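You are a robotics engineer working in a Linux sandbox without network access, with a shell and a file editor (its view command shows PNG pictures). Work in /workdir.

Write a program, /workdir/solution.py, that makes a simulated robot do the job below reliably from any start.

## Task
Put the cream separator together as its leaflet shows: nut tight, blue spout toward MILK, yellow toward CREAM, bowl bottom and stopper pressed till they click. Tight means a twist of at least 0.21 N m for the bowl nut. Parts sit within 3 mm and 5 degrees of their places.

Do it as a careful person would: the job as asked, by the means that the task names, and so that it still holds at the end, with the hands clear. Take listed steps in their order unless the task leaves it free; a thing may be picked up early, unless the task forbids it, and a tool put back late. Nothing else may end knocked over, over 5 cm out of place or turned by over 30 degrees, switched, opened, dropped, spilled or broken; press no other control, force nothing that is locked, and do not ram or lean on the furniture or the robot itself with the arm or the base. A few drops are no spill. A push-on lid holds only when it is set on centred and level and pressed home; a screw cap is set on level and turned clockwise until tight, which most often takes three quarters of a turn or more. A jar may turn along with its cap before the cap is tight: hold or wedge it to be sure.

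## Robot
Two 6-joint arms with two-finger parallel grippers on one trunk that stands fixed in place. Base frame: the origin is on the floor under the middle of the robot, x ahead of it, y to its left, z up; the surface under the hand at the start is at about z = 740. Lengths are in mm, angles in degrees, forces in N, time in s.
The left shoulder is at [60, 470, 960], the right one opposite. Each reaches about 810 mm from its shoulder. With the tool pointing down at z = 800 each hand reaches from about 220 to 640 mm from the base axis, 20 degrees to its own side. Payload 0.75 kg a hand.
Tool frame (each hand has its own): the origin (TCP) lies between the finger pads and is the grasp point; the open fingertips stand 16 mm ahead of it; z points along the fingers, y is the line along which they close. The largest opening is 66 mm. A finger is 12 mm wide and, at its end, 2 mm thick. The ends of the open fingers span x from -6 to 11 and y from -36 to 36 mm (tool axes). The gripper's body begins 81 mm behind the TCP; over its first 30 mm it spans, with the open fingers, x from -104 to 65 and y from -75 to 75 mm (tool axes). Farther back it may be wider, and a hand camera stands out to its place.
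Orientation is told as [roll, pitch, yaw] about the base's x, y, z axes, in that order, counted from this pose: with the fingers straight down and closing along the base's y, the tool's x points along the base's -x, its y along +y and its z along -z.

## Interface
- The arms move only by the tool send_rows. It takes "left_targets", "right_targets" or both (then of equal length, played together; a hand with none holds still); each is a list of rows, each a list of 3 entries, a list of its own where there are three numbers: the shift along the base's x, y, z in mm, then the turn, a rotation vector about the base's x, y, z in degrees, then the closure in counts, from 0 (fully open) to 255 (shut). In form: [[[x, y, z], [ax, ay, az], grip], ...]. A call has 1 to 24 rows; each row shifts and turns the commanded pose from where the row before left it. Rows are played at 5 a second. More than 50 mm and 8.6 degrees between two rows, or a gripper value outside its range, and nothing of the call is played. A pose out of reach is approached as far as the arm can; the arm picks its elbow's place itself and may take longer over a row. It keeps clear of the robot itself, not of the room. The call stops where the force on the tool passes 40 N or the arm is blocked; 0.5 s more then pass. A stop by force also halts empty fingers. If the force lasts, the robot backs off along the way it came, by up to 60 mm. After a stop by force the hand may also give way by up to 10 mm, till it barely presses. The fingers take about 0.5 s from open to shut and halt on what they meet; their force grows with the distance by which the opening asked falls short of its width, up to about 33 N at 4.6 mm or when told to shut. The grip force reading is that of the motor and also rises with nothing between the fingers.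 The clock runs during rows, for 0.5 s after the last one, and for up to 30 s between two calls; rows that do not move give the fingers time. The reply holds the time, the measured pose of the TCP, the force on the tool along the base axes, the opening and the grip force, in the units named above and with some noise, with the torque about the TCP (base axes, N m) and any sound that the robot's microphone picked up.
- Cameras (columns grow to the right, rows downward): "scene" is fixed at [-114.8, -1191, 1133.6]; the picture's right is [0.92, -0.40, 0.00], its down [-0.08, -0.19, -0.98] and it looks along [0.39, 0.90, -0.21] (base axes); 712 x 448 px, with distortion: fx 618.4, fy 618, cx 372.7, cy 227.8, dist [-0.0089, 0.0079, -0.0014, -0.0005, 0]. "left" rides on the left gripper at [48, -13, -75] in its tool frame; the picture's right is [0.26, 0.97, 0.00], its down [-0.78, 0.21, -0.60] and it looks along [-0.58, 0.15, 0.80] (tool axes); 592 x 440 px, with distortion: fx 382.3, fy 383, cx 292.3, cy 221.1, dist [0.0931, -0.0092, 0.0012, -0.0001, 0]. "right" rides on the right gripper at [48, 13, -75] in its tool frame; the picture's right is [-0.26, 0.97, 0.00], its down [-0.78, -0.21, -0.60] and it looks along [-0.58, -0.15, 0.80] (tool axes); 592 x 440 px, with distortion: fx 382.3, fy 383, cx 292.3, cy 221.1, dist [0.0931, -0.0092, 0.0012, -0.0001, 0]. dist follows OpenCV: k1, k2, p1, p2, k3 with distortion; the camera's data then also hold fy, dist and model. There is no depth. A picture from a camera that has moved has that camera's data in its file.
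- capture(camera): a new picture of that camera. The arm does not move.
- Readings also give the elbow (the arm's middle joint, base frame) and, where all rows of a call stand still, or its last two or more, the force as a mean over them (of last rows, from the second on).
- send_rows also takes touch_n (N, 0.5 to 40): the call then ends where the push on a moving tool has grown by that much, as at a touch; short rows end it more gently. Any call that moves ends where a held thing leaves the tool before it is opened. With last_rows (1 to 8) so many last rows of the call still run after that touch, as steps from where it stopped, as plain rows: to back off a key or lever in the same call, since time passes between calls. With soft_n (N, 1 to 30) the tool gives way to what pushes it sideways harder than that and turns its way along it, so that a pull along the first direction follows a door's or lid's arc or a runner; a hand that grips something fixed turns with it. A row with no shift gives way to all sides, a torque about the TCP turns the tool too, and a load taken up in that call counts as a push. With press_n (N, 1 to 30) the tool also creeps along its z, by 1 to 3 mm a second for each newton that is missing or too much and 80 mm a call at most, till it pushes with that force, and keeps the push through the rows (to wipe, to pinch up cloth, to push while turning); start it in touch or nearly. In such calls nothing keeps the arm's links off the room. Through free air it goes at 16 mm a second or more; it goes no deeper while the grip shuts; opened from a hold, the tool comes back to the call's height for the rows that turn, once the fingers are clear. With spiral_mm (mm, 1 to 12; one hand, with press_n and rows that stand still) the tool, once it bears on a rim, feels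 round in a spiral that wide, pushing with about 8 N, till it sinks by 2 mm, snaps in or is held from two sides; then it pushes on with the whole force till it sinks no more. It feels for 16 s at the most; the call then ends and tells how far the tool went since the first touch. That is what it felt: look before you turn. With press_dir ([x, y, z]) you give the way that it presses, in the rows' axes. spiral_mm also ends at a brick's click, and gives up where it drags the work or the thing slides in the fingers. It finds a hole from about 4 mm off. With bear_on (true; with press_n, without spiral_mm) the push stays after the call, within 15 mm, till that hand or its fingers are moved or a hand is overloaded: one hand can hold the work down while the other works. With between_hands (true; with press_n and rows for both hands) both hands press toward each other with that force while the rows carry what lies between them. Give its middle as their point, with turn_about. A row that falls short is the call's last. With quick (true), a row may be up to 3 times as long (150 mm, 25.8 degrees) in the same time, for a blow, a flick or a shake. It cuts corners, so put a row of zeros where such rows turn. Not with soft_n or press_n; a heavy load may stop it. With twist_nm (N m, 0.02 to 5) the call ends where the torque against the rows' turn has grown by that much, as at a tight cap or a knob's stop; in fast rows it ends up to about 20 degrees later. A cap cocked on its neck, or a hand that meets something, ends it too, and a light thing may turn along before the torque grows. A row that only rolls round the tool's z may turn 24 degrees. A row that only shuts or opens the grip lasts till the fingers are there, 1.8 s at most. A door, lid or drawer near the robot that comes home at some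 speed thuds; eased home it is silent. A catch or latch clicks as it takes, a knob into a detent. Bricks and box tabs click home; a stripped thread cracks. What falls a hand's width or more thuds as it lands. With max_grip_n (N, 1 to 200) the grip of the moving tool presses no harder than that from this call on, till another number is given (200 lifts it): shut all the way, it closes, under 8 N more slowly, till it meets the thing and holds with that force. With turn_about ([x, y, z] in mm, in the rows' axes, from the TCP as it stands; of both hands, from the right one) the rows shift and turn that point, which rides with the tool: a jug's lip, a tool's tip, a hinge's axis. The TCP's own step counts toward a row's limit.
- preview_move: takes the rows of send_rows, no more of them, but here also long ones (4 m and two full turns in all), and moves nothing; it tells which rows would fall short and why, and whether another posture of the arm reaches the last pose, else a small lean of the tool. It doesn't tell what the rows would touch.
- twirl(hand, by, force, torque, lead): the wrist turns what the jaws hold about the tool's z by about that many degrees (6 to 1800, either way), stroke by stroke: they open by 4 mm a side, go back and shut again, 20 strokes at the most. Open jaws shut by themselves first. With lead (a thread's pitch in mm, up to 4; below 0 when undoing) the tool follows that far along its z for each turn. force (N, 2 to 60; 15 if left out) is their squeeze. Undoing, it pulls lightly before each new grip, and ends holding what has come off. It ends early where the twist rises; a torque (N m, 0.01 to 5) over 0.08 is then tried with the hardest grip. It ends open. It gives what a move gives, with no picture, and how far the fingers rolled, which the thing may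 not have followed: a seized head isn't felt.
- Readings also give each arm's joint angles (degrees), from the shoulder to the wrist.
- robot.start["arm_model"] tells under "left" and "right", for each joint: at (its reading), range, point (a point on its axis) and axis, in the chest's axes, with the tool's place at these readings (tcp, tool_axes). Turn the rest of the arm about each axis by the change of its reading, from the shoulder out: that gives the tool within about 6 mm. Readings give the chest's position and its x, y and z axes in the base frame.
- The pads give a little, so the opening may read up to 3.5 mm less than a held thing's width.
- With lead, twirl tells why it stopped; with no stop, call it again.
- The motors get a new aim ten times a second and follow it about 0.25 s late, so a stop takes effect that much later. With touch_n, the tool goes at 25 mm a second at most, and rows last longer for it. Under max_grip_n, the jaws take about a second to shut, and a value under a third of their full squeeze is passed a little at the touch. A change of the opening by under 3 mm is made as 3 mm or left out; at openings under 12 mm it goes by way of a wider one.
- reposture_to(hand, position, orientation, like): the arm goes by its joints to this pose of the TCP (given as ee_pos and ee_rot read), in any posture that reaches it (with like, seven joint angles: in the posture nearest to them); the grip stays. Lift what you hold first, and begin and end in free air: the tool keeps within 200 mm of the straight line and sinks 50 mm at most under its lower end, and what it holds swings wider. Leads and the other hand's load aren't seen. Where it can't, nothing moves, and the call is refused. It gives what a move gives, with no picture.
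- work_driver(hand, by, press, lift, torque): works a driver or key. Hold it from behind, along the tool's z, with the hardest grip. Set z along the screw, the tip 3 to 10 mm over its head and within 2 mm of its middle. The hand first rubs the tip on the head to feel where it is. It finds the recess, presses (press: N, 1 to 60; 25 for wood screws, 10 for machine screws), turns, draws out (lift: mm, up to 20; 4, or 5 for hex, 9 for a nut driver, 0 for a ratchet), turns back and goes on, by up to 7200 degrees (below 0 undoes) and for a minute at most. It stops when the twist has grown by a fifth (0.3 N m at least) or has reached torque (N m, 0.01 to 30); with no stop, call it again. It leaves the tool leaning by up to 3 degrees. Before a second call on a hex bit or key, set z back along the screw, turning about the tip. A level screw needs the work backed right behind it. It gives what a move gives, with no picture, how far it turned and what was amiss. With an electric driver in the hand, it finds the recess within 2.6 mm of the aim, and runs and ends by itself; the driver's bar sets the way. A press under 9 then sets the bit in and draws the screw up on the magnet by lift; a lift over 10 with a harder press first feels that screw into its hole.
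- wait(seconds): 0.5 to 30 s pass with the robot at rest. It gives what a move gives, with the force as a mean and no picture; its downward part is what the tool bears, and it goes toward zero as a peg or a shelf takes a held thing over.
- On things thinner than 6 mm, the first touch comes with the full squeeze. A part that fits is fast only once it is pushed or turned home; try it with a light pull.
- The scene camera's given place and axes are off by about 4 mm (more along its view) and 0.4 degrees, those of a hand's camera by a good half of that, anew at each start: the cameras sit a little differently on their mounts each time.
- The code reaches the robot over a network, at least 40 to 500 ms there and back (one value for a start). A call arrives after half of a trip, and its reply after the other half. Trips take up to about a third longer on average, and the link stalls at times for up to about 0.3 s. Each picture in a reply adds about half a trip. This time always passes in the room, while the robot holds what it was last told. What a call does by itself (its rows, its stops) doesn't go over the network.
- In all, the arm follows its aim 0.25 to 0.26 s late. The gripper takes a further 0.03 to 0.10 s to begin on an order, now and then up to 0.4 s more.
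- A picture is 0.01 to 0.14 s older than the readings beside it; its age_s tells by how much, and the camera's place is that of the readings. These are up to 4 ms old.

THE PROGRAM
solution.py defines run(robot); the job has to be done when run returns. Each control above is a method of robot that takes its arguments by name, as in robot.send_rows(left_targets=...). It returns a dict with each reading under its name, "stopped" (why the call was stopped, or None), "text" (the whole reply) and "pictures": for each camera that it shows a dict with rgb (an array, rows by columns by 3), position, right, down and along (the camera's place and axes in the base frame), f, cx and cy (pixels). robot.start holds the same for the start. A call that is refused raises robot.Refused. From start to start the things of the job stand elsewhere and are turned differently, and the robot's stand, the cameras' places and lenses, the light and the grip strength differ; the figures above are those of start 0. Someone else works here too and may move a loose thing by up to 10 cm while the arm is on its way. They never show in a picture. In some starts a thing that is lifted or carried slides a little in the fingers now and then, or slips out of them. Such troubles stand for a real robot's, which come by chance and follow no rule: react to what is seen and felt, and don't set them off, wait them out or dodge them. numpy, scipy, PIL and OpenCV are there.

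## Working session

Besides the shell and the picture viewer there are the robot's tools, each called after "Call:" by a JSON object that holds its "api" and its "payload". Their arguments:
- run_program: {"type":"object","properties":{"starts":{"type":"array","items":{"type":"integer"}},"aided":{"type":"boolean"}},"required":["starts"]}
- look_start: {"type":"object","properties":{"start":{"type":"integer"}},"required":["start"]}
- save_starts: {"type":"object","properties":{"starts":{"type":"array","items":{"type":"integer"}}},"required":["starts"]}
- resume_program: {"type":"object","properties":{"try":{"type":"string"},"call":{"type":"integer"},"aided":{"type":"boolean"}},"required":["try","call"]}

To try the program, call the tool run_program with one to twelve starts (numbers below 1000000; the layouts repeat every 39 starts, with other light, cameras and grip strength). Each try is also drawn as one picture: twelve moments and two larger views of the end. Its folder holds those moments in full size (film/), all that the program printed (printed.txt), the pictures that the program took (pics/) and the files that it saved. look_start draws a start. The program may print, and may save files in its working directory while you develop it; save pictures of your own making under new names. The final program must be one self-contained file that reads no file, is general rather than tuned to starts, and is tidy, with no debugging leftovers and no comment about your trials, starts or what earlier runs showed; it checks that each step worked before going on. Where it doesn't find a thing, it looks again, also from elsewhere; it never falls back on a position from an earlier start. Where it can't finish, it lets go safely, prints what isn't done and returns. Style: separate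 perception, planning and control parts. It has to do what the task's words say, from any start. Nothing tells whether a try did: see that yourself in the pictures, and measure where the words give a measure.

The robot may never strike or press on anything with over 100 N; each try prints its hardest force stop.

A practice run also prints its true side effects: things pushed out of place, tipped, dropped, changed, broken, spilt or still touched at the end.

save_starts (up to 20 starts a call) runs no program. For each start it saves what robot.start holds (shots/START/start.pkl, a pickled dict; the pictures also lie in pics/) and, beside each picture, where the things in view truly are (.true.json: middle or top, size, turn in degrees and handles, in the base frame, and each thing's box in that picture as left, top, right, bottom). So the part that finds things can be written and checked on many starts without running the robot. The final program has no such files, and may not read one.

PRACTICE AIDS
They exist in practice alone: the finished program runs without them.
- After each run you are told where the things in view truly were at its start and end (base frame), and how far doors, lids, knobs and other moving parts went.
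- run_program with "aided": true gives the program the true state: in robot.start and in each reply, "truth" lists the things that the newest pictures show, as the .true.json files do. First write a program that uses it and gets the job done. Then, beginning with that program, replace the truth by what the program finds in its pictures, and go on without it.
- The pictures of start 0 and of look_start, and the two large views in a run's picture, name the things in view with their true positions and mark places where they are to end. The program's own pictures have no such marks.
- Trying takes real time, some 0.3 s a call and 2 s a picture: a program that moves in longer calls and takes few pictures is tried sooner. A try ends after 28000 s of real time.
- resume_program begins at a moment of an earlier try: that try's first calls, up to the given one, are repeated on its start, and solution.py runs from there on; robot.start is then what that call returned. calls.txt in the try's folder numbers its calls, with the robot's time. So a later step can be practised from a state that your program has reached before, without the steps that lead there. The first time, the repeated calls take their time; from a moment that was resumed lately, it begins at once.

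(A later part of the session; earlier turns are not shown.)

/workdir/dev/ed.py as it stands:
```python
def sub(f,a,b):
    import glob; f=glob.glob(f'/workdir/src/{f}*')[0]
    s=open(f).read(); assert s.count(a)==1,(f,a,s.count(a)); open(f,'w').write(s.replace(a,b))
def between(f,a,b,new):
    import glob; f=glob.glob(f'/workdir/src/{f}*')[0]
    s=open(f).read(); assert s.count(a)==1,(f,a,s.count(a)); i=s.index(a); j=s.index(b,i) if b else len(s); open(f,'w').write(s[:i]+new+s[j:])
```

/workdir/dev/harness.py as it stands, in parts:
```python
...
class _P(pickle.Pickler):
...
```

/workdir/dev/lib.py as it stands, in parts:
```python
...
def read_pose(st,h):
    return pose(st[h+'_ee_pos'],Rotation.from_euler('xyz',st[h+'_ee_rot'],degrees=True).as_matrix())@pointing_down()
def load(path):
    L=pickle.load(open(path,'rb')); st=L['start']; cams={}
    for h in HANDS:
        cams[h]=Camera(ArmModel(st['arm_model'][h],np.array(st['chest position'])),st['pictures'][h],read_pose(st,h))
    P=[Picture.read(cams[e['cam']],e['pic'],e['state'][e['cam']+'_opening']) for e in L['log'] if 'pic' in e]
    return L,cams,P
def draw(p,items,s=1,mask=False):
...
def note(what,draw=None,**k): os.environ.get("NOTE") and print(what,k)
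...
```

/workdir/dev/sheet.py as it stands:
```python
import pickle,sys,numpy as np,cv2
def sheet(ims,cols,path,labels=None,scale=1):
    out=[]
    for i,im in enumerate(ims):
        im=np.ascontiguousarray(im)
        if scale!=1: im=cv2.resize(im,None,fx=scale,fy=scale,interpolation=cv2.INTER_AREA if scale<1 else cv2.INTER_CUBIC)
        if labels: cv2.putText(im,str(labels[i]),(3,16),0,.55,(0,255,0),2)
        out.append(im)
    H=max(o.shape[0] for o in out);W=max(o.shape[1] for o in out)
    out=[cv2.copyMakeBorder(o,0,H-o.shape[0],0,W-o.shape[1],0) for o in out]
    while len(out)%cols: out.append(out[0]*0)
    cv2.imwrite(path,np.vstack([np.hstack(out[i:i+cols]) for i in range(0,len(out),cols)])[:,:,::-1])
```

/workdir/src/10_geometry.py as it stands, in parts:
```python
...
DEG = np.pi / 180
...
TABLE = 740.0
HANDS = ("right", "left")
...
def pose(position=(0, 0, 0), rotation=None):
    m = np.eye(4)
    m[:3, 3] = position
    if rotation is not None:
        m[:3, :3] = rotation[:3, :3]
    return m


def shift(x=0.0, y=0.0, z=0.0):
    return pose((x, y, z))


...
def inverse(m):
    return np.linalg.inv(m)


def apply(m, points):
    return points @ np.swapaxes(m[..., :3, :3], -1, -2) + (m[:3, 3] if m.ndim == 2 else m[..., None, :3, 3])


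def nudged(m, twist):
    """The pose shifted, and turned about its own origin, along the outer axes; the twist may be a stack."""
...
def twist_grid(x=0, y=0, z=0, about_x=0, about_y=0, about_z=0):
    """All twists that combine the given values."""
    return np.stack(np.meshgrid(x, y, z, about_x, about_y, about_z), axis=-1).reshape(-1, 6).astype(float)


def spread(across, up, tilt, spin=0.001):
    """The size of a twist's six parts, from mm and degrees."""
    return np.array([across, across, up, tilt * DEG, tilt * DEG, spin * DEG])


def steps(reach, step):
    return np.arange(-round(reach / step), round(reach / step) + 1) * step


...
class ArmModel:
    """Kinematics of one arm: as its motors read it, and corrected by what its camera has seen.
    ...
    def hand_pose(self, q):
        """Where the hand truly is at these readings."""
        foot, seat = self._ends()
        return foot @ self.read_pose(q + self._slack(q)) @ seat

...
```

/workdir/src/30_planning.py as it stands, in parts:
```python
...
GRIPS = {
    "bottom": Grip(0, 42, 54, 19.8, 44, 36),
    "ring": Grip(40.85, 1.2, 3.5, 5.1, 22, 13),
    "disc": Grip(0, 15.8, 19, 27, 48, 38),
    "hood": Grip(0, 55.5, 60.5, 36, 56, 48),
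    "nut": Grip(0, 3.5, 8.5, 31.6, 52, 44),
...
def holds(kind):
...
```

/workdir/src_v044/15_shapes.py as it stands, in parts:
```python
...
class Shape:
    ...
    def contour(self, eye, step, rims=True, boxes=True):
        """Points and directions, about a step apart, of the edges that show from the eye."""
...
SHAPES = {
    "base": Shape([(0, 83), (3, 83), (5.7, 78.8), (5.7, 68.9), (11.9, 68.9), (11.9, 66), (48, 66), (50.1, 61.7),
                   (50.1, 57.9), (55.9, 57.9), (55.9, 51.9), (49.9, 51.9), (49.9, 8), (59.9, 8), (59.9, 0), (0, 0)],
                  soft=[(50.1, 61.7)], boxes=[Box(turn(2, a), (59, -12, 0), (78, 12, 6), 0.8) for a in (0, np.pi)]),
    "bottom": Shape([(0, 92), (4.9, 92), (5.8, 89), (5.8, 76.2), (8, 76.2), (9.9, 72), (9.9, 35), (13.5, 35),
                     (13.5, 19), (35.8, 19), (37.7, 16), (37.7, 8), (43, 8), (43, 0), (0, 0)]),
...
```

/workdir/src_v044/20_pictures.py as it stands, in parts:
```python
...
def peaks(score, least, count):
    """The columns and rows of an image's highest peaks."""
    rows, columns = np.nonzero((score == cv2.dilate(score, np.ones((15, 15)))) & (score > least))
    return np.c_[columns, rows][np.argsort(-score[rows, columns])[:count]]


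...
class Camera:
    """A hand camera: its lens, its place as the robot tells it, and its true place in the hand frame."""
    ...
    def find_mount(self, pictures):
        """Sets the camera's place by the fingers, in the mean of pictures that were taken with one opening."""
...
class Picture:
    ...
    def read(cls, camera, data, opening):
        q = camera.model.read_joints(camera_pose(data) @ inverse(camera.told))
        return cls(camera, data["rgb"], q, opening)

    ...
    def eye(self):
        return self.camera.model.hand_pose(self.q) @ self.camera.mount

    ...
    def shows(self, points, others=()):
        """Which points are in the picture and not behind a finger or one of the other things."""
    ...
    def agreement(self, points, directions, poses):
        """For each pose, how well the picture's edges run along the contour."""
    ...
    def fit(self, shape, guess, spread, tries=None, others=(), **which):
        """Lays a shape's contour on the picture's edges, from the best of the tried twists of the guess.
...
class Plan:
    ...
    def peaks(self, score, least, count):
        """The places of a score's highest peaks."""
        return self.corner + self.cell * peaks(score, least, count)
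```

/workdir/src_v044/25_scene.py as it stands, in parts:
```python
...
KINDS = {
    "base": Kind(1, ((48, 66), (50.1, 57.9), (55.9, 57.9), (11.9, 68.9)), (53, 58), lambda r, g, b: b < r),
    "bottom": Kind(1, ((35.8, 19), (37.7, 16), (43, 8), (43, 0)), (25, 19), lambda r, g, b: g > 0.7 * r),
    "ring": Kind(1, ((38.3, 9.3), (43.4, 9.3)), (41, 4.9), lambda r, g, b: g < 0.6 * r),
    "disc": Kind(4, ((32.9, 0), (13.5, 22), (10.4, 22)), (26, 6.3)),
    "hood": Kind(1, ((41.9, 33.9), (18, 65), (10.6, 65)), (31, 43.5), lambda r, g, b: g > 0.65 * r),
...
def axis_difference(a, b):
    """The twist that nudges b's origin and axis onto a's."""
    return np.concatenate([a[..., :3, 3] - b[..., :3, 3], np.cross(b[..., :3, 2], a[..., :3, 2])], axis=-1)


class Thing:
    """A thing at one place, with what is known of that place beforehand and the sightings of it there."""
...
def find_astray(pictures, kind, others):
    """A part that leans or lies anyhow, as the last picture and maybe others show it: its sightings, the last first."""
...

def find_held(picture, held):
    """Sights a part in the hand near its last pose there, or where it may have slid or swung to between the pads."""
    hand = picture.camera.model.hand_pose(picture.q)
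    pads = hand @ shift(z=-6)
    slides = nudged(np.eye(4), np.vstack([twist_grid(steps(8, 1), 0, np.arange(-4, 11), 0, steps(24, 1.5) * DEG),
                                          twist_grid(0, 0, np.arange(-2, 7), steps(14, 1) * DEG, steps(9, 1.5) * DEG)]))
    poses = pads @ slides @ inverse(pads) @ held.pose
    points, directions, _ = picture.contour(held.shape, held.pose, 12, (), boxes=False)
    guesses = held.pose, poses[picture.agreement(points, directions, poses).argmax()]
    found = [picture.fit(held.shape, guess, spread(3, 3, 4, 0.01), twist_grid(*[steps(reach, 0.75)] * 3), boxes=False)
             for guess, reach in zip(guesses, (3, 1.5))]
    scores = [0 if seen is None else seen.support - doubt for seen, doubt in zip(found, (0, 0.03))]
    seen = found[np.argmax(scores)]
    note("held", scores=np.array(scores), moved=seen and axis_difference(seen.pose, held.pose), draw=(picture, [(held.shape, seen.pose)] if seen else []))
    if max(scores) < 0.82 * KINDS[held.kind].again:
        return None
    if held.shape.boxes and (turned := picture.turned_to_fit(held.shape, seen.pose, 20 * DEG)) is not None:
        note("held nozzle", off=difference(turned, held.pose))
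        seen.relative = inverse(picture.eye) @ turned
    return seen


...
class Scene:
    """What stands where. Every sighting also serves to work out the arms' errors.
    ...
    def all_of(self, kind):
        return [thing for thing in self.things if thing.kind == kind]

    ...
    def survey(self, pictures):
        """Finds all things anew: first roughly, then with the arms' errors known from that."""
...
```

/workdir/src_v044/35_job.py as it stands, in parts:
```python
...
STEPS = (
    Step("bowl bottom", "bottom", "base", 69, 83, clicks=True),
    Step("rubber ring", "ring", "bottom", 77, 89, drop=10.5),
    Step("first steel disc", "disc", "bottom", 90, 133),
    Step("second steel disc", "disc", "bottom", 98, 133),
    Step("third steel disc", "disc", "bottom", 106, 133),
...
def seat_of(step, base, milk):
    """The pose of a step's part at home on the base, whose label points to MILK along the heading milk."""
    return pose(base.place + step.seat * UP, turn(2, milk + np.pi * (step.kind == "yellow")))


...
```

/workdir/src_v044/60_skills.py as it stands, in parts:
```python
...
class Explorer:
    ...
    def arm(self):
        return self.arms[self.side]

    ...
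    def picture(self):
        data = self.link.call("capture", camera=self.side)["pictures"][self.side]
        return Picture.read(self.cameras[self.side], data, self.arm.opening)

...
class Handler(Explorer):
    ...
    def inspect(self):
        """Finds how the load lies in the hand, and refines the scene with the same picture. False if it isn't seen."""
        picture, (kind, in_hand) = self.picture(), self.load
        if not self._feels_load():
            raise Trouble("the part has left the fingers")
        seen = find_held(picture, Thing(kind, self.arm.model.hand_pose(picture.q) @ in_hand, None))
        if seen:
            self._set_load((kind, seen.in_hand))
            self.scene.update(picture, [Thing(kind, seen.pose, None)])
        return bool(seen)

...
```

View /workdir/runs/044_start243/film.png

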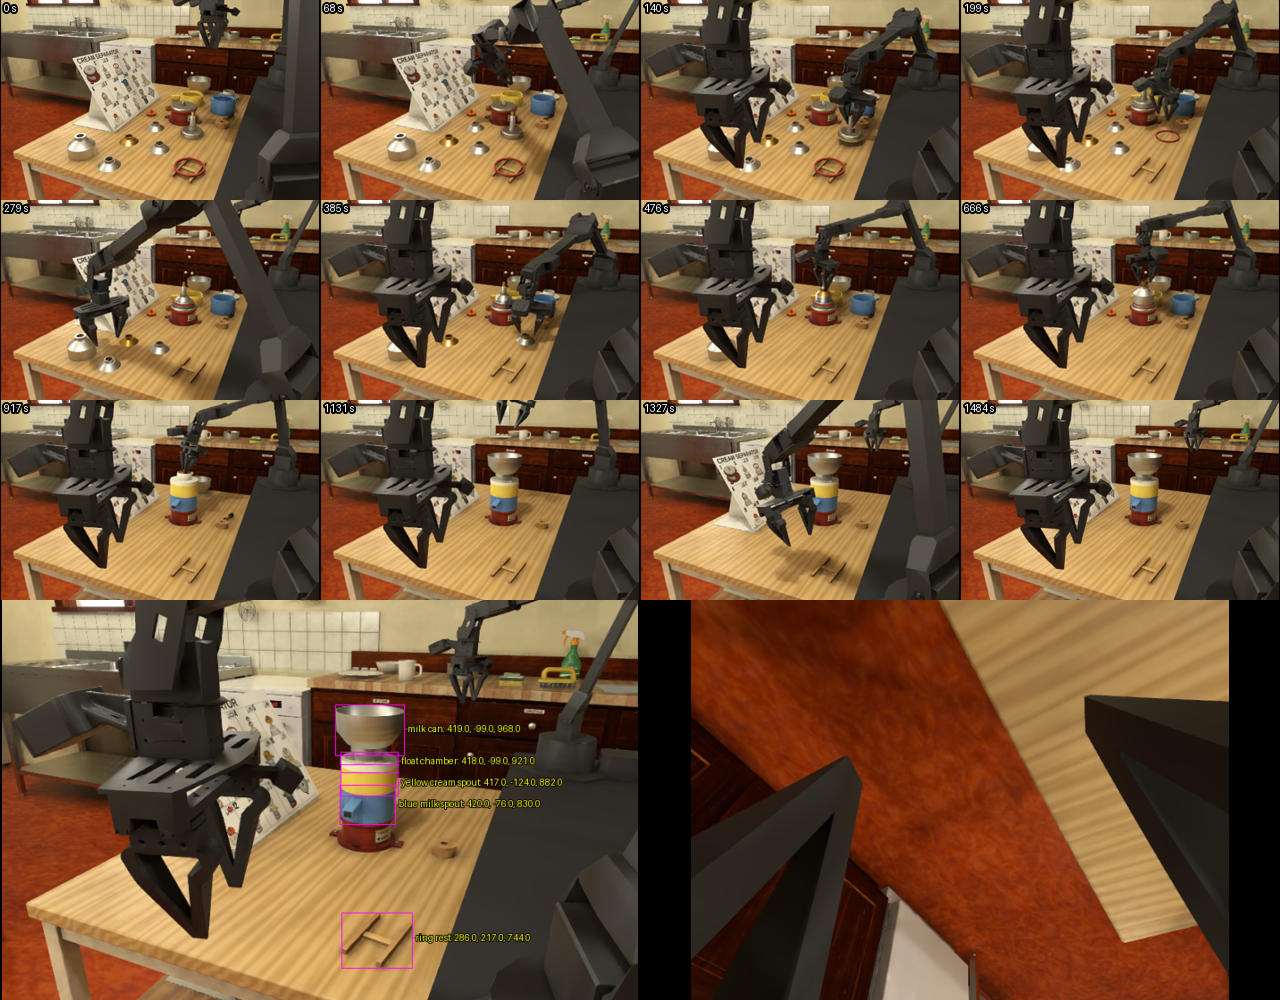

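```bash
cd /workdir; cat dev/lib.py | head -60; ls runs/044_start243/pics | grep png | awk -F_ '$1>=805 && $1<=880' | tr '\n' ' '; python - <<'EOF'
import cv2,glob,numpy as np
fs=[f for f in sorted(glob.glob('/workdir/runs/044_start243/pics/*.png')) if 815<=int(f.split('/')[-1].split('_')[0])<=868]
ims=[]
for f in fs[:16]:
    im=cv2.resize(cv2.imread(f),(444,330)); cv2.putText(im,f.split('/')[-1],(5,20),0,0.6,(0,255,255),2); ims.append(im)
while len(ims)%4: ims.append(0*ims[0])
cv2.imwrite('/workdir/pics/s243.png',np.vstack([np.hstack(ims[i:i+4]) for i in range(0,len(ims),4)]))
EOF
```

```text
import sys,glob,pickle,json,time
sys.path.insert(0,'/workdir/dev')
from sheet import sheet
from prof import NAMES, objects
for f in sorted(glob.glob('/workdir/src/*.py')):
    exec(compile(open(f).read(),f,'exec'))
np.set_printoptions(precision=2,suppress=True,linewidth=220)
def truth(s):
    T={}
    for f in glob.glob(f'/workdir/shots/{s%39}/pics/*.true.json'):
        for t in json.load(open(f))['things']: T[(t['name'],tuple(t['centre']))]=t
    return list(T.values())
def read_pose(st,h):
    return pose(st[h+'_ee_pos'],Rotation.from_euler('xyz',st[h+'_ee_rot'],degrees=True).as_matrix())@pointing_down()
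def load(path):
    L=pickle.load(open(path,'rb')); st=L['start']; cams={}
    for h in HANDS:
        cams[h]=Camera(ArmModel(st['arm_model'][h],np.array(st['chest position'])),st['pictures'][h],read_pose(st,h))
    P=[Picture.read(cams[e['cam']],e['pic'],e['state'][e['cam']+'_opening']) for e in L['log'] if 'pic' in e]
    return L,cams,P
def draw(p,items,s=1,mask=False):
    im=p.rgb.astype(np.uint8)
    if mask: im=im.copy(); im[p.usable==0,2]=120
    im=cv2.resize(im,None,fx=s,fy=s,interpolation=cv2.INTER_CUBIC)
    for it in items:
        shape,at=it[:2]; col=it[2] if len(it)>2 else (0,255,255)
        X,_,_=p.contour(shape,at,4,())
        for u,v in (p.pixels(apply(at,X))+.5)*s-.5: cv2.circle(im,(int(round(u)),int(round(v))),1 if s>2 else 0,col,-1)
    return im[::-1,::-1]
exec(compile(open('/workdir/dev/harness.py').read(),'harness','exec'))
def note(what,draw=None,**k): os.environ.get("NOTE") and print(what,k)
def calls(run):
    f=open(sorted(glob.glob(f'/workdir/runs/{run}*'))[0]+'/calls.pkl','rb'); out=[]
    while True:
        try: out.append(pickle.load(f))
        except EOFError: return out
def pics(run,w,a=0,b=10**9):
    return {n:Picture.read(w.cameras[x['camera']],k['pic'],k['state'][x['camera']+'_opening']) for n,c,x,k in calls(run) if c=='capture' and a<=n<=b}
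def ck(run,name): return restore(sorted(glob.glob(f'/workdir/runs/{run}*'))[0]+f'/ck_{name}.pkl')
805_right.png 813_right.png 815_right.png 817_right.png 830_right.png 832_right.png 835_right.png 843_right.png 845_right.png 847_right.png 861_right.png 864_right.png 867_right.png 873_right.png 876_right.png 880_right.png 
```

View /workdir/pics/s243.png

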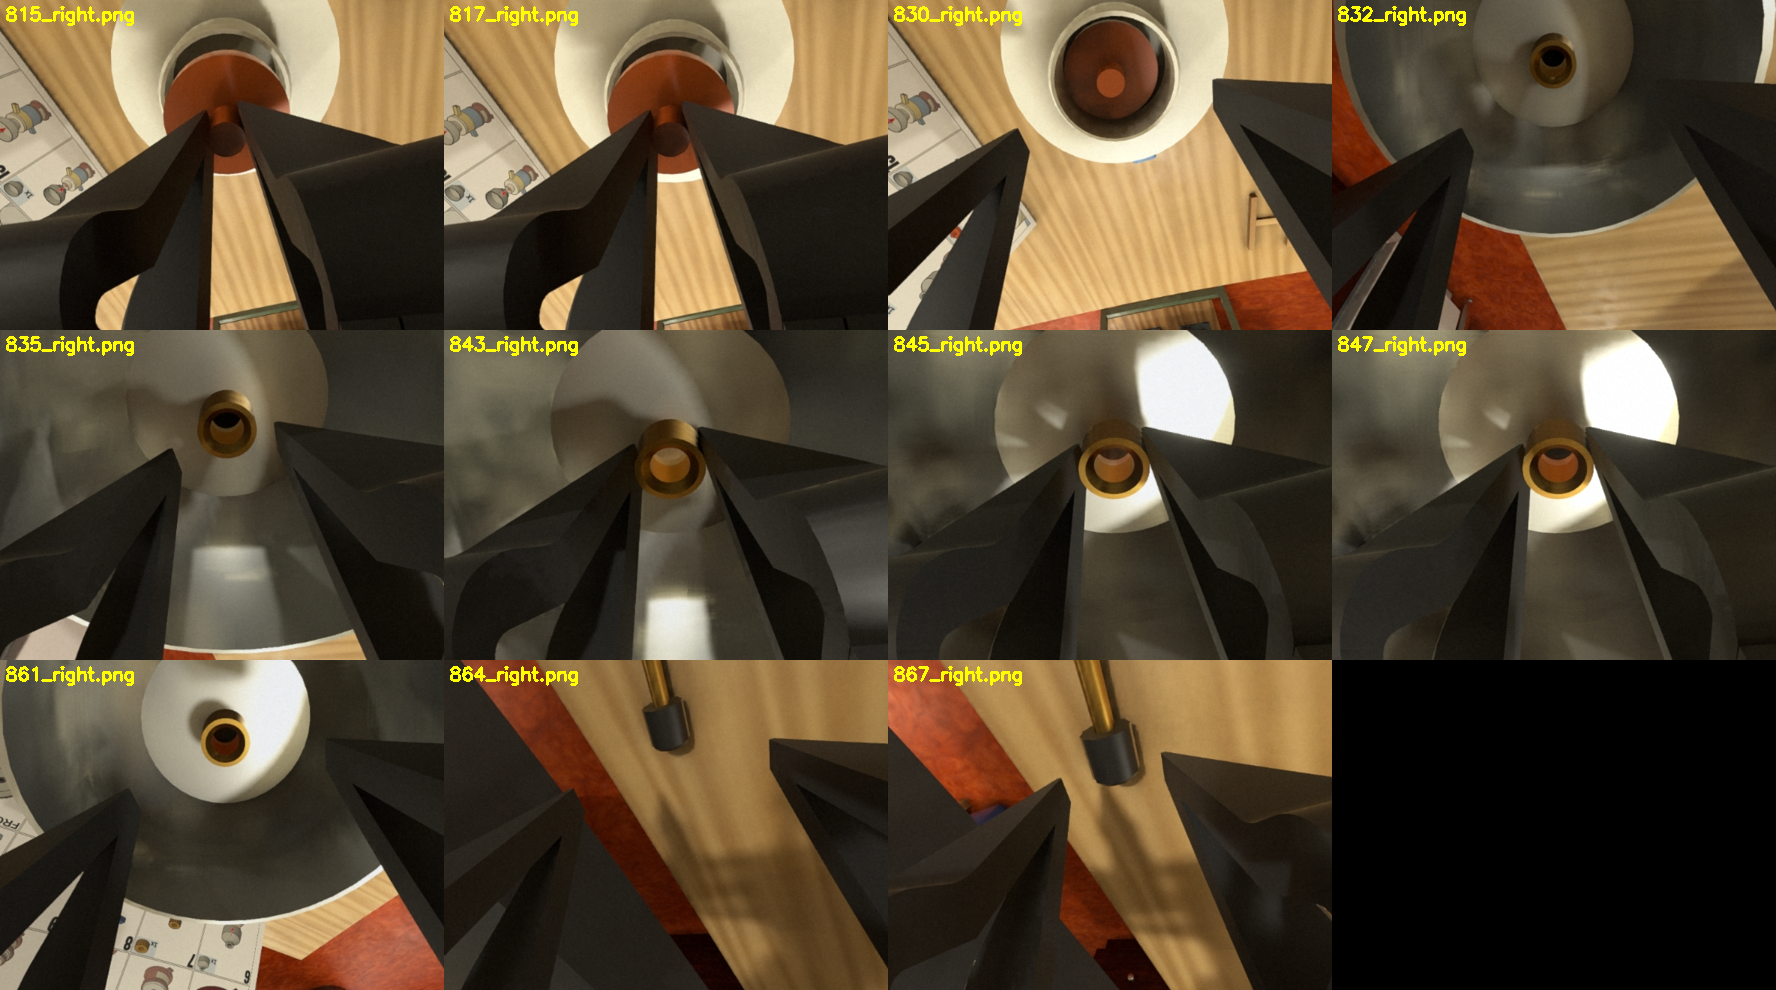

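```bash
cd /workdir; cat > dev/rs.py <<'EOF'
import cv2,glob,sys,numpy as np
run,a,b=sys.argv[1],int(sys.argv[2]),int(sys.argv[3])
fs=[f for f in glob.glob(f'/workdir/runs/{run}*/pics/*.png') if a<=int(f.split('/')[-1].split('_')[0])<=b]
fs.sort(key=lambda f:int(f.split('/')[-1].split('_')[0]))
ims=[]
for f in fs[:16]:
    im=cv2.resize(cv2.imread(f)[::-1,::-1],(400,297)); cv2.putText(im,f.split('/')[-1],(5,20),0,0.6,(0,255,255),2); ims.append(im)
while len(ims)%4: ims.append(0*ims[0])
cv2.imwrite('/workdir/pics/rs.png',np.vstack([np.hstack(ims[i:i+4]) for i in range(0,len(ims),4)]))
EOF
python dev/rs.py 044_start243 870 916
```

```text
(no output)
```

View /workdir/pics/rs.png

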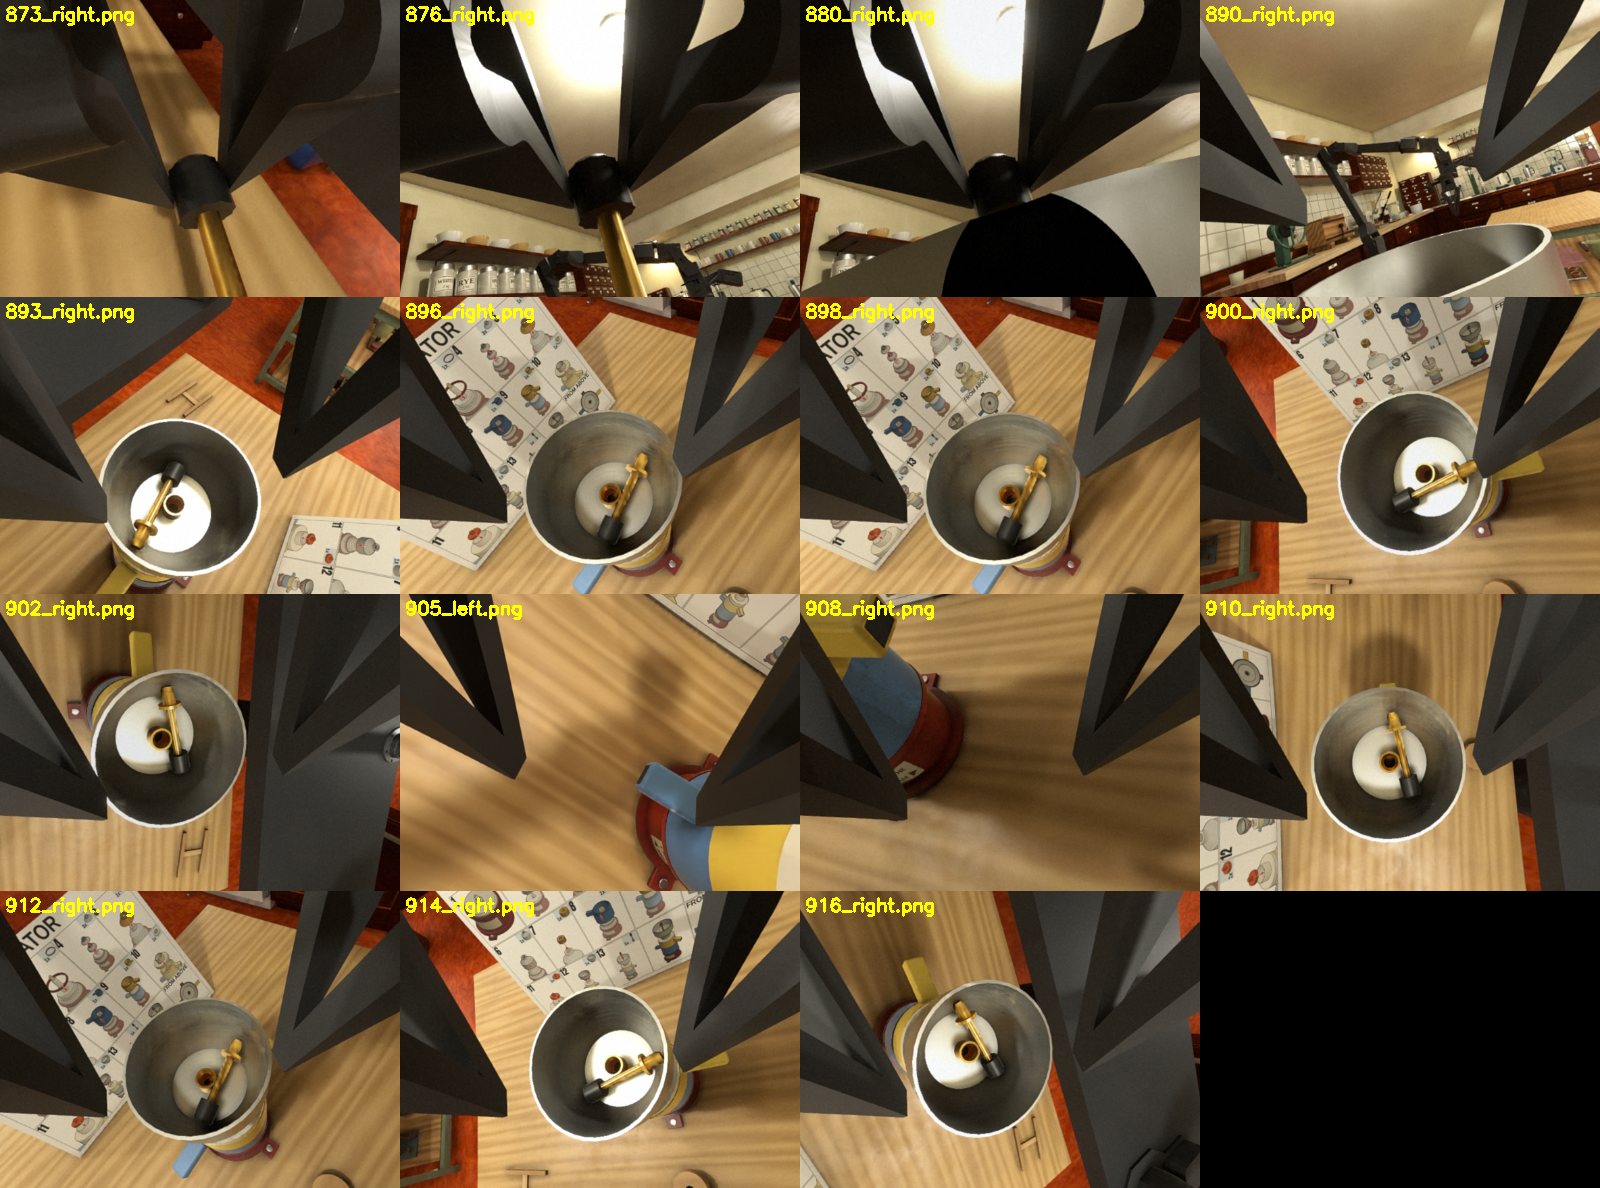

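Call:
{"api": "save_starts", "payload": {"starts": [243]}}

```text
shots/243: start.pkl, pics/000_scene.true.json, pics/000_right.true.json, pics/000_left.true.json
```

```bash
cd /workdir; cat runs/044_start243/pics/876_right.json | head -c 900; echo; ls runs/044_start243/pics | grep png | sort -n | head -30 | tr '\n' ' '; cat dev/harness.py; cat dev/e17.py; cat dev/full.py; sed -n 795,842p runs/044_start243/calls.txt | awk '{printf "%s:%s:%s ", $1,$2,$4}'
```

```text
{"position": [450.9, -186.2, 1059.5], "right": [-0.8078, -0.517, 0.2831], "down": [0.5231, -0.4072, 0.7487], "along": [-0.2719, 0.7529, 0.5994], "f": 382.3, "cx": 292.3, "cy": 221.1, "fy": 383.0, "dist": [0.0931, -0.0092, 0.0012, -0.0001, 0], "model": "radial", "age_s": 0.052}
000_left.png 000_right.png 000_scene.png 004_right.png 006_right.png 008_right.png 011_right.png 013_right.png 016_right.png 020_left.png 022_left.png 024_left.png 027_left.png 029_left.png 032_left.png 036_right.png 039_right.png 043_left.png 047_right.png 049_right.png 053_right.png 056_right.png 063_right.png 065_right.png 067_right.png 086_right.png 090_left.png 093_left.png 100_left.png 102_left.png 

import pickle, time, os, traceback
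np.set_printoptions(precision=2,suppress=True,linewidth=220)
class DEV: n=0; calls=0; link=None; log=[]; t0=time.time(); quiet=False
def dev_draw(p,items,s=1):
    im=cv2.resize(p.rgb.astype(np.uint8),None,fx=s,fy=s,interpolation=cv2.INTER_CUBIC)
    for shape,at in items:
        X,_,_=p.contour(shape,at,4,())
        for u,v in (p.pixels(apply(at,X))+.5)*s-.5: cv2.circle(im,(int(round(u)),int(round(v))),0,(0,255,255),-1)
    return im[::-1,::-1]
def note(what,draw=None,**k):
    out=[]
    for a,v in k.items():
        if isinstance(v,np.ndarray) and v.shape==(6,) and not a.startswith('q'): v=v/[1,1,1,DEG,DEG,DEG]
        if isinstance(v,np.ndarray) and a.startswith('q'): v=v/DEG
        out.append(f'{a}={v:.2f}' if isinstance(v,(float,np.floating)) else f'{a}={v}')
    if draw:
        cv2.imwrite(f'n{DEV.calls:04d}_{what.replace(" ","_")}.jpg',dev_draw(*draw)[:,:,::-1])
    line=f'[{DEV.calls}] {what} '+' '.join(out)
    open('notes.txt','a').write(line+'\n')
_call=Link.call
def _logged(self,control,**a):
    r=_call(self,control,**a); DEV.calls+=1
    keep={k:v for k,v in r.items() if k not in('pictures','truth')}
    if control=='capture': keep['pic']=r['pictures'][a['camera']]; keep['state']={k:v for k,v in self.readings.items() if k not in('pictures','truth')}
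    pickle.dump((DEV.calls,control,a,keep),open('calls.pkl','ab'))
    odd={k:v for k,v in r.items() if not k.startswith(('left_','right_','chest','right joints','left joints','stops so far','stopped in')) and k not in('text','time_s','pictures','truth') and v}
    if odd: note('reply',**{k.replace(' ','_'):v for k,v in odd.items()})
    return r
Link.call=_logged
class _P(pickle.Pickler):
    def persistent_id(s,o):
        if isinstance(o,type) and globals().get(o.__name__) is o: return ('g',o.__name__)
        if isinstance(o,Shape):
            for k,v in SHAPES.items():
                if v is o: return ('s',k)
        if isinstance(o,Link): return ('l',)
        if isinstance(o,Picture): return ('p',o.camera.model.shoulder[1]>0,o.rgb.astype(np.uint8),o.q,o.opening)
class _U(pickle.Unpickler):
    def persistent_load(s,i):
        if i[0]=='p':
            p=Picture(None,*i[2:]); s.pics.append((p,'left' if i[1] else 'right')); return p
        return globals()[i[1]] if i[0]=='g' else SHAPES[i[1]] if i[0]=='s' else s.link
def save(w,name):
    _P(open(f'ck_{name}.pkl','wb')).dump((w,DEV.calls)); note('checkpoint '+name,call=DEV.calls,t=time.time()-DEV.t0)
def restore(path,robot=None):
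    u=_U(open(path,'rb')); u.link=robot and Link(robot); u.pics=[]
    w,DEV.calls=u.load()
    for p,h in u.pics: p.camera=w.cameras[h]
    return w

_do=Assembler.do
def _do2(self,step):
    save(self,f'step{STEPS.index(step)}'); note('==== '+step.name); _do(self,step)
Assembler.do=_do2
def go_on(robot,run,k):
    import glob
    w=restore(sorted(glob.glob(f'/workdir/runs/{run}*'))[0]+f'/ck_step{k}.pkl',robot)
    try:
        for step in STEPS[k:]: w.do(step)
    except Trouble as t: print(t)
    w.stand_back()


def after_slip(robot,run,k,side,n,last):
    import glob
    w=restore(sorted(glob.glob(f'/workdir/runs/{run}*'))[0]+f'/ck_step{k}.pkl',robot); step=STEPS[k]; DEV.calls=n
    for a in w.arms.values(): a.lose_count()
    w.side=side; w.grip=GRIPS[step.kind]; w.topmost=None; w.arm.grip=255
    w.scene.remove(w.scene.loose(step.kind)[0]); w._set_load((step.kind,np.eye(4)))
    try:
        w.recover(step)
        for step in STEPS[k:last+1]: w.do(step)
    except Trouble as t: print(t)
    w.stand_back()
CASES=(('039_start217',8,569,8),('039_start219',8,732,8),('039_start218',0,89,0),('039_start221',11,694,11))
def run(robot):
    for name,k,n,last in CASES:
        f=open(f'/workdir/runs/{name}/calls.pkl','rb')
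        for _ in range(n): r=pickle.load(f)
        if np.allclose(r[3]['right_ee_pos'],robot.start['right_ee_pos'],atol=3) and np.allclose(r[3]['left_ee_pos'],robot.start['left_ee_pos'],atol=3):
            return after_slip(robot,name,k,'right' if 'right_targets' in r[2] else 'left',n,last)
    print('no case')

795:1057.6:capture 796:1063.1:send_rows 797:1063.2:capture 798:1064.3:send_rows 799:1064.5:capture 800:1065.6:send_rows 801:1066.4:send_rows 802:1067.2:send_rows 803:1068.0:send_rows 804:1069.2:send_rows 805:1070.7:send_rows 806:1071.5:send_rows 807:1072.9:send_rows 808:1073.7:send_rows 809:1074.6:send_rows 810:1075.8:send_rows 811:1077.3:send_rows 812:1077.4:capture 813:1090.3:send_rows 814:1092.2:send_rows 815:1092.3:capture 816:1093.4:send_rows 817:1094.6:send_rows 818:1094.7:capture 819:1095.7:send_rows 820:1096.5:send_rows 821:1097.3:send_rows 822:1098.3:send_rows 823:1099.7:send_rows 824:1099.8:capture 825:1107.6:send_rows 826:1113.0:send_rows 827:1113.1:capture 828:1114.1:send_rows 829:1115.5:send_rows 830:1116.7:send_rows 831:1116.8:capture 832:1118.9:send_rows 833:1120.1:send_rows 834:1121.5:send_rows 835:1122.5:send_rows 836:1123.3:send_rows 837:1124.1:send_rows 838:1124.9:send_rows 839:1125.7:send_rows 840:1126.7:send_rows 841:1126.8:capture 842:1130.7:send_rows 
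```

```bash
cd /workdir/dev; export OMP_NUM_THREADS=1; cat > t80.py <<'EOF'
from lib import *
def plain(run,start):
    """a world from the saved pngs of a final-style run"""
    st=pickle.load(open(f'/workdir/shots/{start}/start.pkl','rb')); cams={}
    for h in HANDS: cams[h]=Camera(ArmModel(st['arm_model'][h],np.array(st['chest position'])),st['pictures'][h],read_pose(st,h))
    def pic(n,opening=66):
        f=glob.glob(f'/workdir/runs/{run}/pics/{n:03d}_*.png')[0]; d=json.load(open(f[:-3]+'json')); d['rgb']=cv2.imread(f)[:,:,::-1]
        return Picture.read(cams[f[:-4].split('_')[-1]],d,opening)
    return cams,pic
if __name__=='__main__':
    cams,pic=plain('044_start243',243)
    R=[pic(n) for n in (4,6,8,11,13,16)]; L=[pic(n) for n in (20,22,24,27,29)]
    cams['right'].find_mount(R); cams['left'].find_mount(L)
    sc=Scene(list(cams.values())); sc.survey(R+L+[pic(32),pic(36)])
    base=sc.all_of('base')[0]; print(base.place)
    class W: pass
    _P(open('/tmp/w243.pkl','wb')).dump(((cams,sc),0))
    P=[pic(n,17) for n in (873,876,880)]
    for p in P:
        h=p.camera.model.hand_pose(p.q); print(h[:3,3]-base.place, h[:3,2], h[:3,0])
    h=P[1].camera.model.hand_pose(P[1].q)
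    at=pose(base.place+[0,0,h[2,3]-TABLE-78]); 
    hold=min(holds('stopper'),key=lambda o:abs(o.hand[2,2]-h[2,2])+abs(o.hand[2,0]-h[2,0])+(o.grip is not GRIPS['stopper'])); print(hold.hand,hold.grip)
    ih=inverse(hold.hand); ims=[]
    for p in P:
        hand=p.camera.model.hand_pose(p.q)
        seen=find_held(p,Thing('stopper',hand@ih,None))
        if seen:
            ih=seen.in_hand; print(seen.support,seen.share,'foot in hand',ih[:3,3],'axis',ih[:3,2],'world',seen.pose[:3,3]-base.place, 'sd',np.sqrt(np.diag(np.linalg.inv(seen.weight+1e-6*np.eye(6)))))
        else: print('none')
        ims.append(draw(p,[(SHAPES['stopper'],hand@ih)]))
    cv2.imwrite('/workdir/pics/t80.png',np.hstack(ims)[:,:,::-1])
EOF
NOTE=1 python t80.py
```

```text
[423.33 -98.66 740.02]Traceback (most recent call last):
  File "/workdir/dev/t80.py", line 17, in <module>
    _P(open('/tmp/w243.pkl','wb')).dump(((cams,sc),0))
    ^^
NameError: name '_P' is not defined. Did you mean: 'UP'?
```

View /workdir/pics/t80.png

```text
The path /workdir/pics/t80.png does not exist. Please provide a valid path.
```

```bash
cd /workdir/dev; export OMP_NUM_THREADS=1; sed -i 's/^from lib import \*/from lib import *\nimport lib/; s/    _P(open/    lib._P(open/' t80.py; NOTE=1 python t80.py
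```

```text
[423.33 -98.66 740.02]
[-175.37 -107.94   29.6 ] [-0.26  0.06 -0.96] [ 0.21  0.98 -0.  ]
[ -6.56   4.67 360.58] [-0.5   0.86  0.01] [-0.02  0.   -1.  ]
[ -5.72   4.84 304.59] [-0.5   0.86  0.01] [-0.02  0.   -1.  ]
[[ 0.   0.   1.   4.5]
 [ 0.   1.   0.   0. ]
 [-1.   0.   0.  78. ]
 [ 0.   0.   0.   1. ]] Grip(radius=0, tip=4.5, middle=78.0, width=18.4, wide=34, narrow=30, tilts=(40, 45, 50, 55, 60, 65, 70, 80, 90, 100, 110, 120), skew=0)
held {'scores': array([0.6 , 0.51]), 'moved': array([ 0.82,  3.42,  3.51,  0.03, -0.01,  0.  ])}
0.6034140914565993 0.3602150537634409 foot in hand [81.51 -0.87 -7.91] axis [-1.    0.01  0.03] world [-156.74  -28.57   37.38] sd [0.31 0.12 0.53 0.05 0.24 0.01]
held {'scores': array([0.54, 0.56]), 'moved': array([-0.16,  0.58, -0.07,  0.01,  0.  ,  0.  ])}
0.594608824353314 0.35842293906810035 foot in hand [81.59 -1.02 -7.33] axis [-1.    0.01  0.02] world [ -3.4   -0.78 278.89] sd [0.24 0.53 0.12 0.01 0.01 1.84]
held {'scores': array([0.17, 0.3 ]), 'moved': array([-17.56,  38.67,  14.54,   0.37,   0.16,  -0.  ])}
0.329818495115284 0.35989717223650386 foot in hand [67.55 -5.17 35.1 ] axis [-0.92  0.06 -0.39] world [-20.13  38.1  237.45] sd [0.66 1.88 0.96 0.96 2.29 5.72]
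```

View /workdir/pics/t80.png

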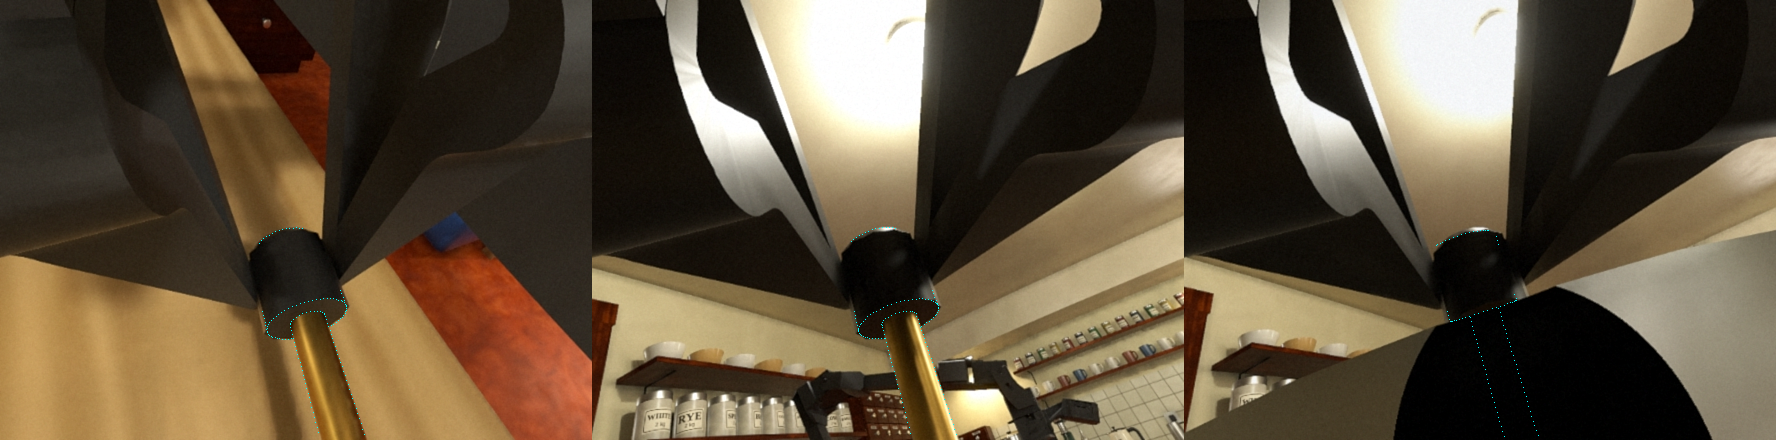

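```bash
cd /workdir/dev; cat > t81.py <<'EOF'
import re,glob,collections,numpy as np
D=collections.defaultdict(list)
for f in sorted(glob.glob('/workdir/runs/03[3679]_*/notes.txt')+glob.glob('/workdir/runs/043_*/notes.txt')):
    step=None
    for l in open(f):
        if '====' in l: step=l.split('==== ')[1].strip()
        m=re.match(r'\[(\d+)\] held scores=\[(.*?)\] moved=\[(.*?)\]',l)
        if m:
            s=np.array(m[2].split(),float); mv=np.array(m[3].split(),float)
            D[step.replace('first ','').replace('second ','').replace('third ','')].append((f.split('/')[-2],int(m[1]),s,mv))
for k,v in D.items():
    best=np.array([x[2].max() for x in v]); print(k,len(v),np.percentile(best,[0,1,5,25,50,95]).round(2))
    for x in v:
        if np.linalg.norm(x[3][:3])>(9 if k=='stopper' else 5) or np.linalg.norm(x[3][3:])>9: print('     ',x[0],x[1],x[2],x[3])
EOF
python t81.py
```

```text
bowl bottom 239 [0.28 0.44 0.48 0.61 0.66 0.73]
      036_start164 70 [0.3  0.56] [-2.78 -3.51 -3.18 -3.54  2.77  0.01]
      039_start214 57 [0.15 0.33] [ -0.46   0.38 -13.31   0.86  -0.5   -0.  ]
      039_start214 59 [0.11 0.28] [  0.35  -0.08 -13.68   1.01  -0.99   0.  ]
      039_start220 77 [0.3  0.65] [ 2.45  1.28 -9.44  0.5  -1.55  0.  ]
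      043_start230 44 [0.53 0.49] [ 1.5   2.6   4.    0.2  -0.24 -0.  ]
rubber ring 228 [0.46 0.5  0.53 0.62 0.67 0.88]
steel disc 706 [0.43 0.56 0.61 0.67 0.71 0.8 ]
      033_start126 158 [0.16 0.7 ] [-2.95  5.01  1.22 12.99  7.68  0.03]
      043_start231 159 [0.79 0.34] [ 2.58  2.11  4.9  -0.02 -0.33 -0.  ]
brass disc 249 [0.37 0.56 0.61 0.68 0.72 0.79]
bowl hood 247 [0.52 0.53 0.56 0.62 0.66 0.74]
      037_start206 327 [0.4  0.61] [-3.46 -1.75 -4.66 -1.27  2.65  0.  ]
bowl nut 330 [0.39 0.41 0.42 0.48 0.51 0.57]
      039_start215 367 [0.38 0.45] [ 0.96  0.22 -8.38  0.68 -2.13  0.01]
blue spout 177 [0.32 0.34 0.37 0.46 0.67 0.81]
      036_start179 506 [0.44 0.42] [-3.56  1.97  4.14  0.01  1.93 -0.  ]
      036_start179 515 [0.31 0.32] [ 0.4  -5.01 -0.92 -5.29  0.08 -0.  ]
      037_start196 553 [0.47 0.78] [-1.9  -3.51 -5.92 -3.49  0.86  0.01]
      037_start198 596 [0.43 0.46] [-2.18 -1.29  4.35 -0.77  2.8  -0.01]
      039_start214 716 [0.14 0.39] [ -7.67   5.69 -19.7  -13.62   6.89   5.93]
      039_start214 719 [0.7  0.66] [-2.65  1.28  4.13  0.64  0.8  -0.  ]
      039_start215 530 [0.41 0.43] [-1.23 -2.48  5.84 -1.52  2.31  0.  ]
      043_start222 545 [0.42 0.65] [ 0.46 -2.47 -6.03 -1.78 -0.29  0.01]
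yellow spout 156 [0.35 0.42 0.61 0.69 0.73 0.82]
      033_start123 587 [0.4 0.7] [-1.56  2.93  4.21  3.3   1.27  0.01]
float chamber 172 [0.54 0.54 0.57 0.61 0.64 0.72]
      039_start214 897 [0.27 0.54] [ 0.1  -0.06 -5.05 -0.11 -0.01  0.  ]
      043_start231 668 [0.22 0.57] [-0.47 -0.28 -5.72 -0.84  1.35 -0.  ]
float 185 [0.36 0.41 0.5  0.58 0.71 0.8 ]
      043_start233 606 [0.44 0.55] [-0.23 -0.1  -5.36  1.66 -0.8  -0.  ]
milk can 167 [0.57 0.62 0.67 0.73 0.78 0.86]
      033_start142 817 [0.4  0.57] [-5.45 -3.02 -1.96 -2.95  3.07  0.03]
      043_start223 763 [0.32 0.63] [-5.26 -3.76 -4.31 -1.55  4.07  0.01]
      043_start223 766 [0.38 0.68] [-0.07  0.07 -6.9  -0.05 -0.49 -0.  ]
      043_start227 720 [0.34 0.66] [-4.12 -3.88 -3.35 -3.49  3.2   0.03]
stopper 225 [0.06 0.06 0.08 0.59 0.67 0.84]
      037_start197 786 [0.61 0.65] [  2.26  -0.68 -10.53   1.63  -2.53   0.43]
      037_start198 741 [0.25 0.33] [-2.66 11.68 -3.53  6.75  1.62  0.02]
      037_start198 744 [0.26 0.31] [-2.41 11.79 -3.67  6.91  1.39  0.06]
```

```bash
cd /workdir; cat > /tmp/e.py <<'EOF'
exec(open('dev/ed.py').read())
between('25','def find_held(','    if held.shape.boxes and (turned','''def find_held(picture, held, others):
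    """Sights a part in the hand near its last pose there, or where it may have slid or swung to between the pads.

    None if it doesn't show plainly, or if the other things hide much of it.
    """
    points, directions, _ = picture.contour(held.shape, held.pose, 12, (), boxes=False)
    if picture.shows(apply(held.pose, points), others).sum() <= 0.6 * len(points):
        note("held hidden")
        return None
    pads = picture.camera.model.hand_pose(picture.q) @ shift(z=-6)
    slides = nudged(np.eye(4), np.vstack([twist_grid(steps(8, 1), 0, np.arange(-4, 15), 0, steps(24, 1.5) * DEG),
                                          twist_grid(0, 0, np.arange(-2, 7), steps(14, 1) * DEG, steps(9, 1.5) * DEG)]))
    poses = pads @ slides @ inverse(pads) @ held.pose
    guesses = held.pose, poses[picture.agreement(points, directions, poses).argmax()]
    found = [picture.fit(held.shape, guess, spread(3, 3, 4, 0.01), twist_grid(*[steps(reach, 0.75)] * 3), boxes=False)
             for guess, reach in zip(guesses, (3, 1.5))]
    scores = [seen.support - doubt if seen is not None and seen.support > needed else 0
              for seen, doubt, needed in zip(found, (0, 0.03), (0.82 * KINDS[held.kind].again, 0.43))]
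    seen = found[np.argmax(scores)]
    note("held", scores=np.array([s.support if s else 0 for s in found]), moved=seen and axis_difference(seen.pose, held.pose), draw=(picture, [(held.shape, seen.pose)] if seen else []))
    if max(scores) == 0:
        return None
''')
sub('60','''        seen = find_held(picture, Thing(kind, self.arm.model.hand_pose(picture.q) @ in_hand, None))
''','''        held = Thing(kind, self.arm.model.hand_pose(picture.q) @ in_hand, None)
        seen = find_held(picture, held, [thing for thing in self.scene.things if thing.placed])
''')
EOF
python /tmp/e.py; cd dev; export OMP_NUM_THREADS=1; cat > t82.py <<'EOF'
from t80 import *
import lib
def world243():
    cams,pic=plain('044_start243',243)
    R=[pic(n) for n in (4,6,8,11,13,16)]; L=[pic(n) for n in (20,22,24,27,29)]
    cams['right'].find_mount(R); cams['left'].find_mount(L)
    sc=Scene(list(cams.values())); sc.survey(R+L+[pic(32),pic(36),pic(39)])
    base=sc.all_of('base')[0]; base.placed=True
    sc.former+= [t for t in sc.things if t.kind not in('base','holder')]; sc.things=[t for t in sc.things if t.kind in('base','holder')]
    for st in STEPS[:-1]:
        t=Thing(st.kind,seat_of(st,base,np.pi/2),spread(1,1,.5)); t.placed=True; sc.things.append(t)
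    return cams,pic,sc,base
if __name__=='__main__':
    cams,pic,sc,base=world243()
    P=[pic(n) for n in (893,896,900,902,910,912,914,916)]
    ims=[]
    for p in P:
        spot=cv2.GaussianBlur(p.dullness,(0,0),8)-cv2.GaussianBlur(p.dullness,(0,0),26)
        im=p.rgb.astype(np.uint8).copy()
        for i,(u,v) in enumerate(peaks(spot,.08,8)): cv2.putText(im,str(i),(int(u),int(v)),0,.7,(0,255,0),2)
        ims.append(np.vstack([im,np.repeat((p.dullness*255).astype(np.uint8)[...,None],3,2)]))
    cv2.imwrite('/workdir/pics/t82.png',cv2.resize(np.hstack(ims[4:]),None,fx=.7,fy=.7)[:,:,::-1])
    for k in range(5,9):
        s=find_astray(P[4:k],'stopper',sc.things); print(k,[(round(x.support,2),x.pose[:3,3].round(),x.pose[:3,2].round(2)) for x in s])
    print(sc.all_of('can')[0].place)
EOF
python t82.py
```

```text
5 []
6 []
7 []
8 []
[423.32 -98.8  929.02]
```

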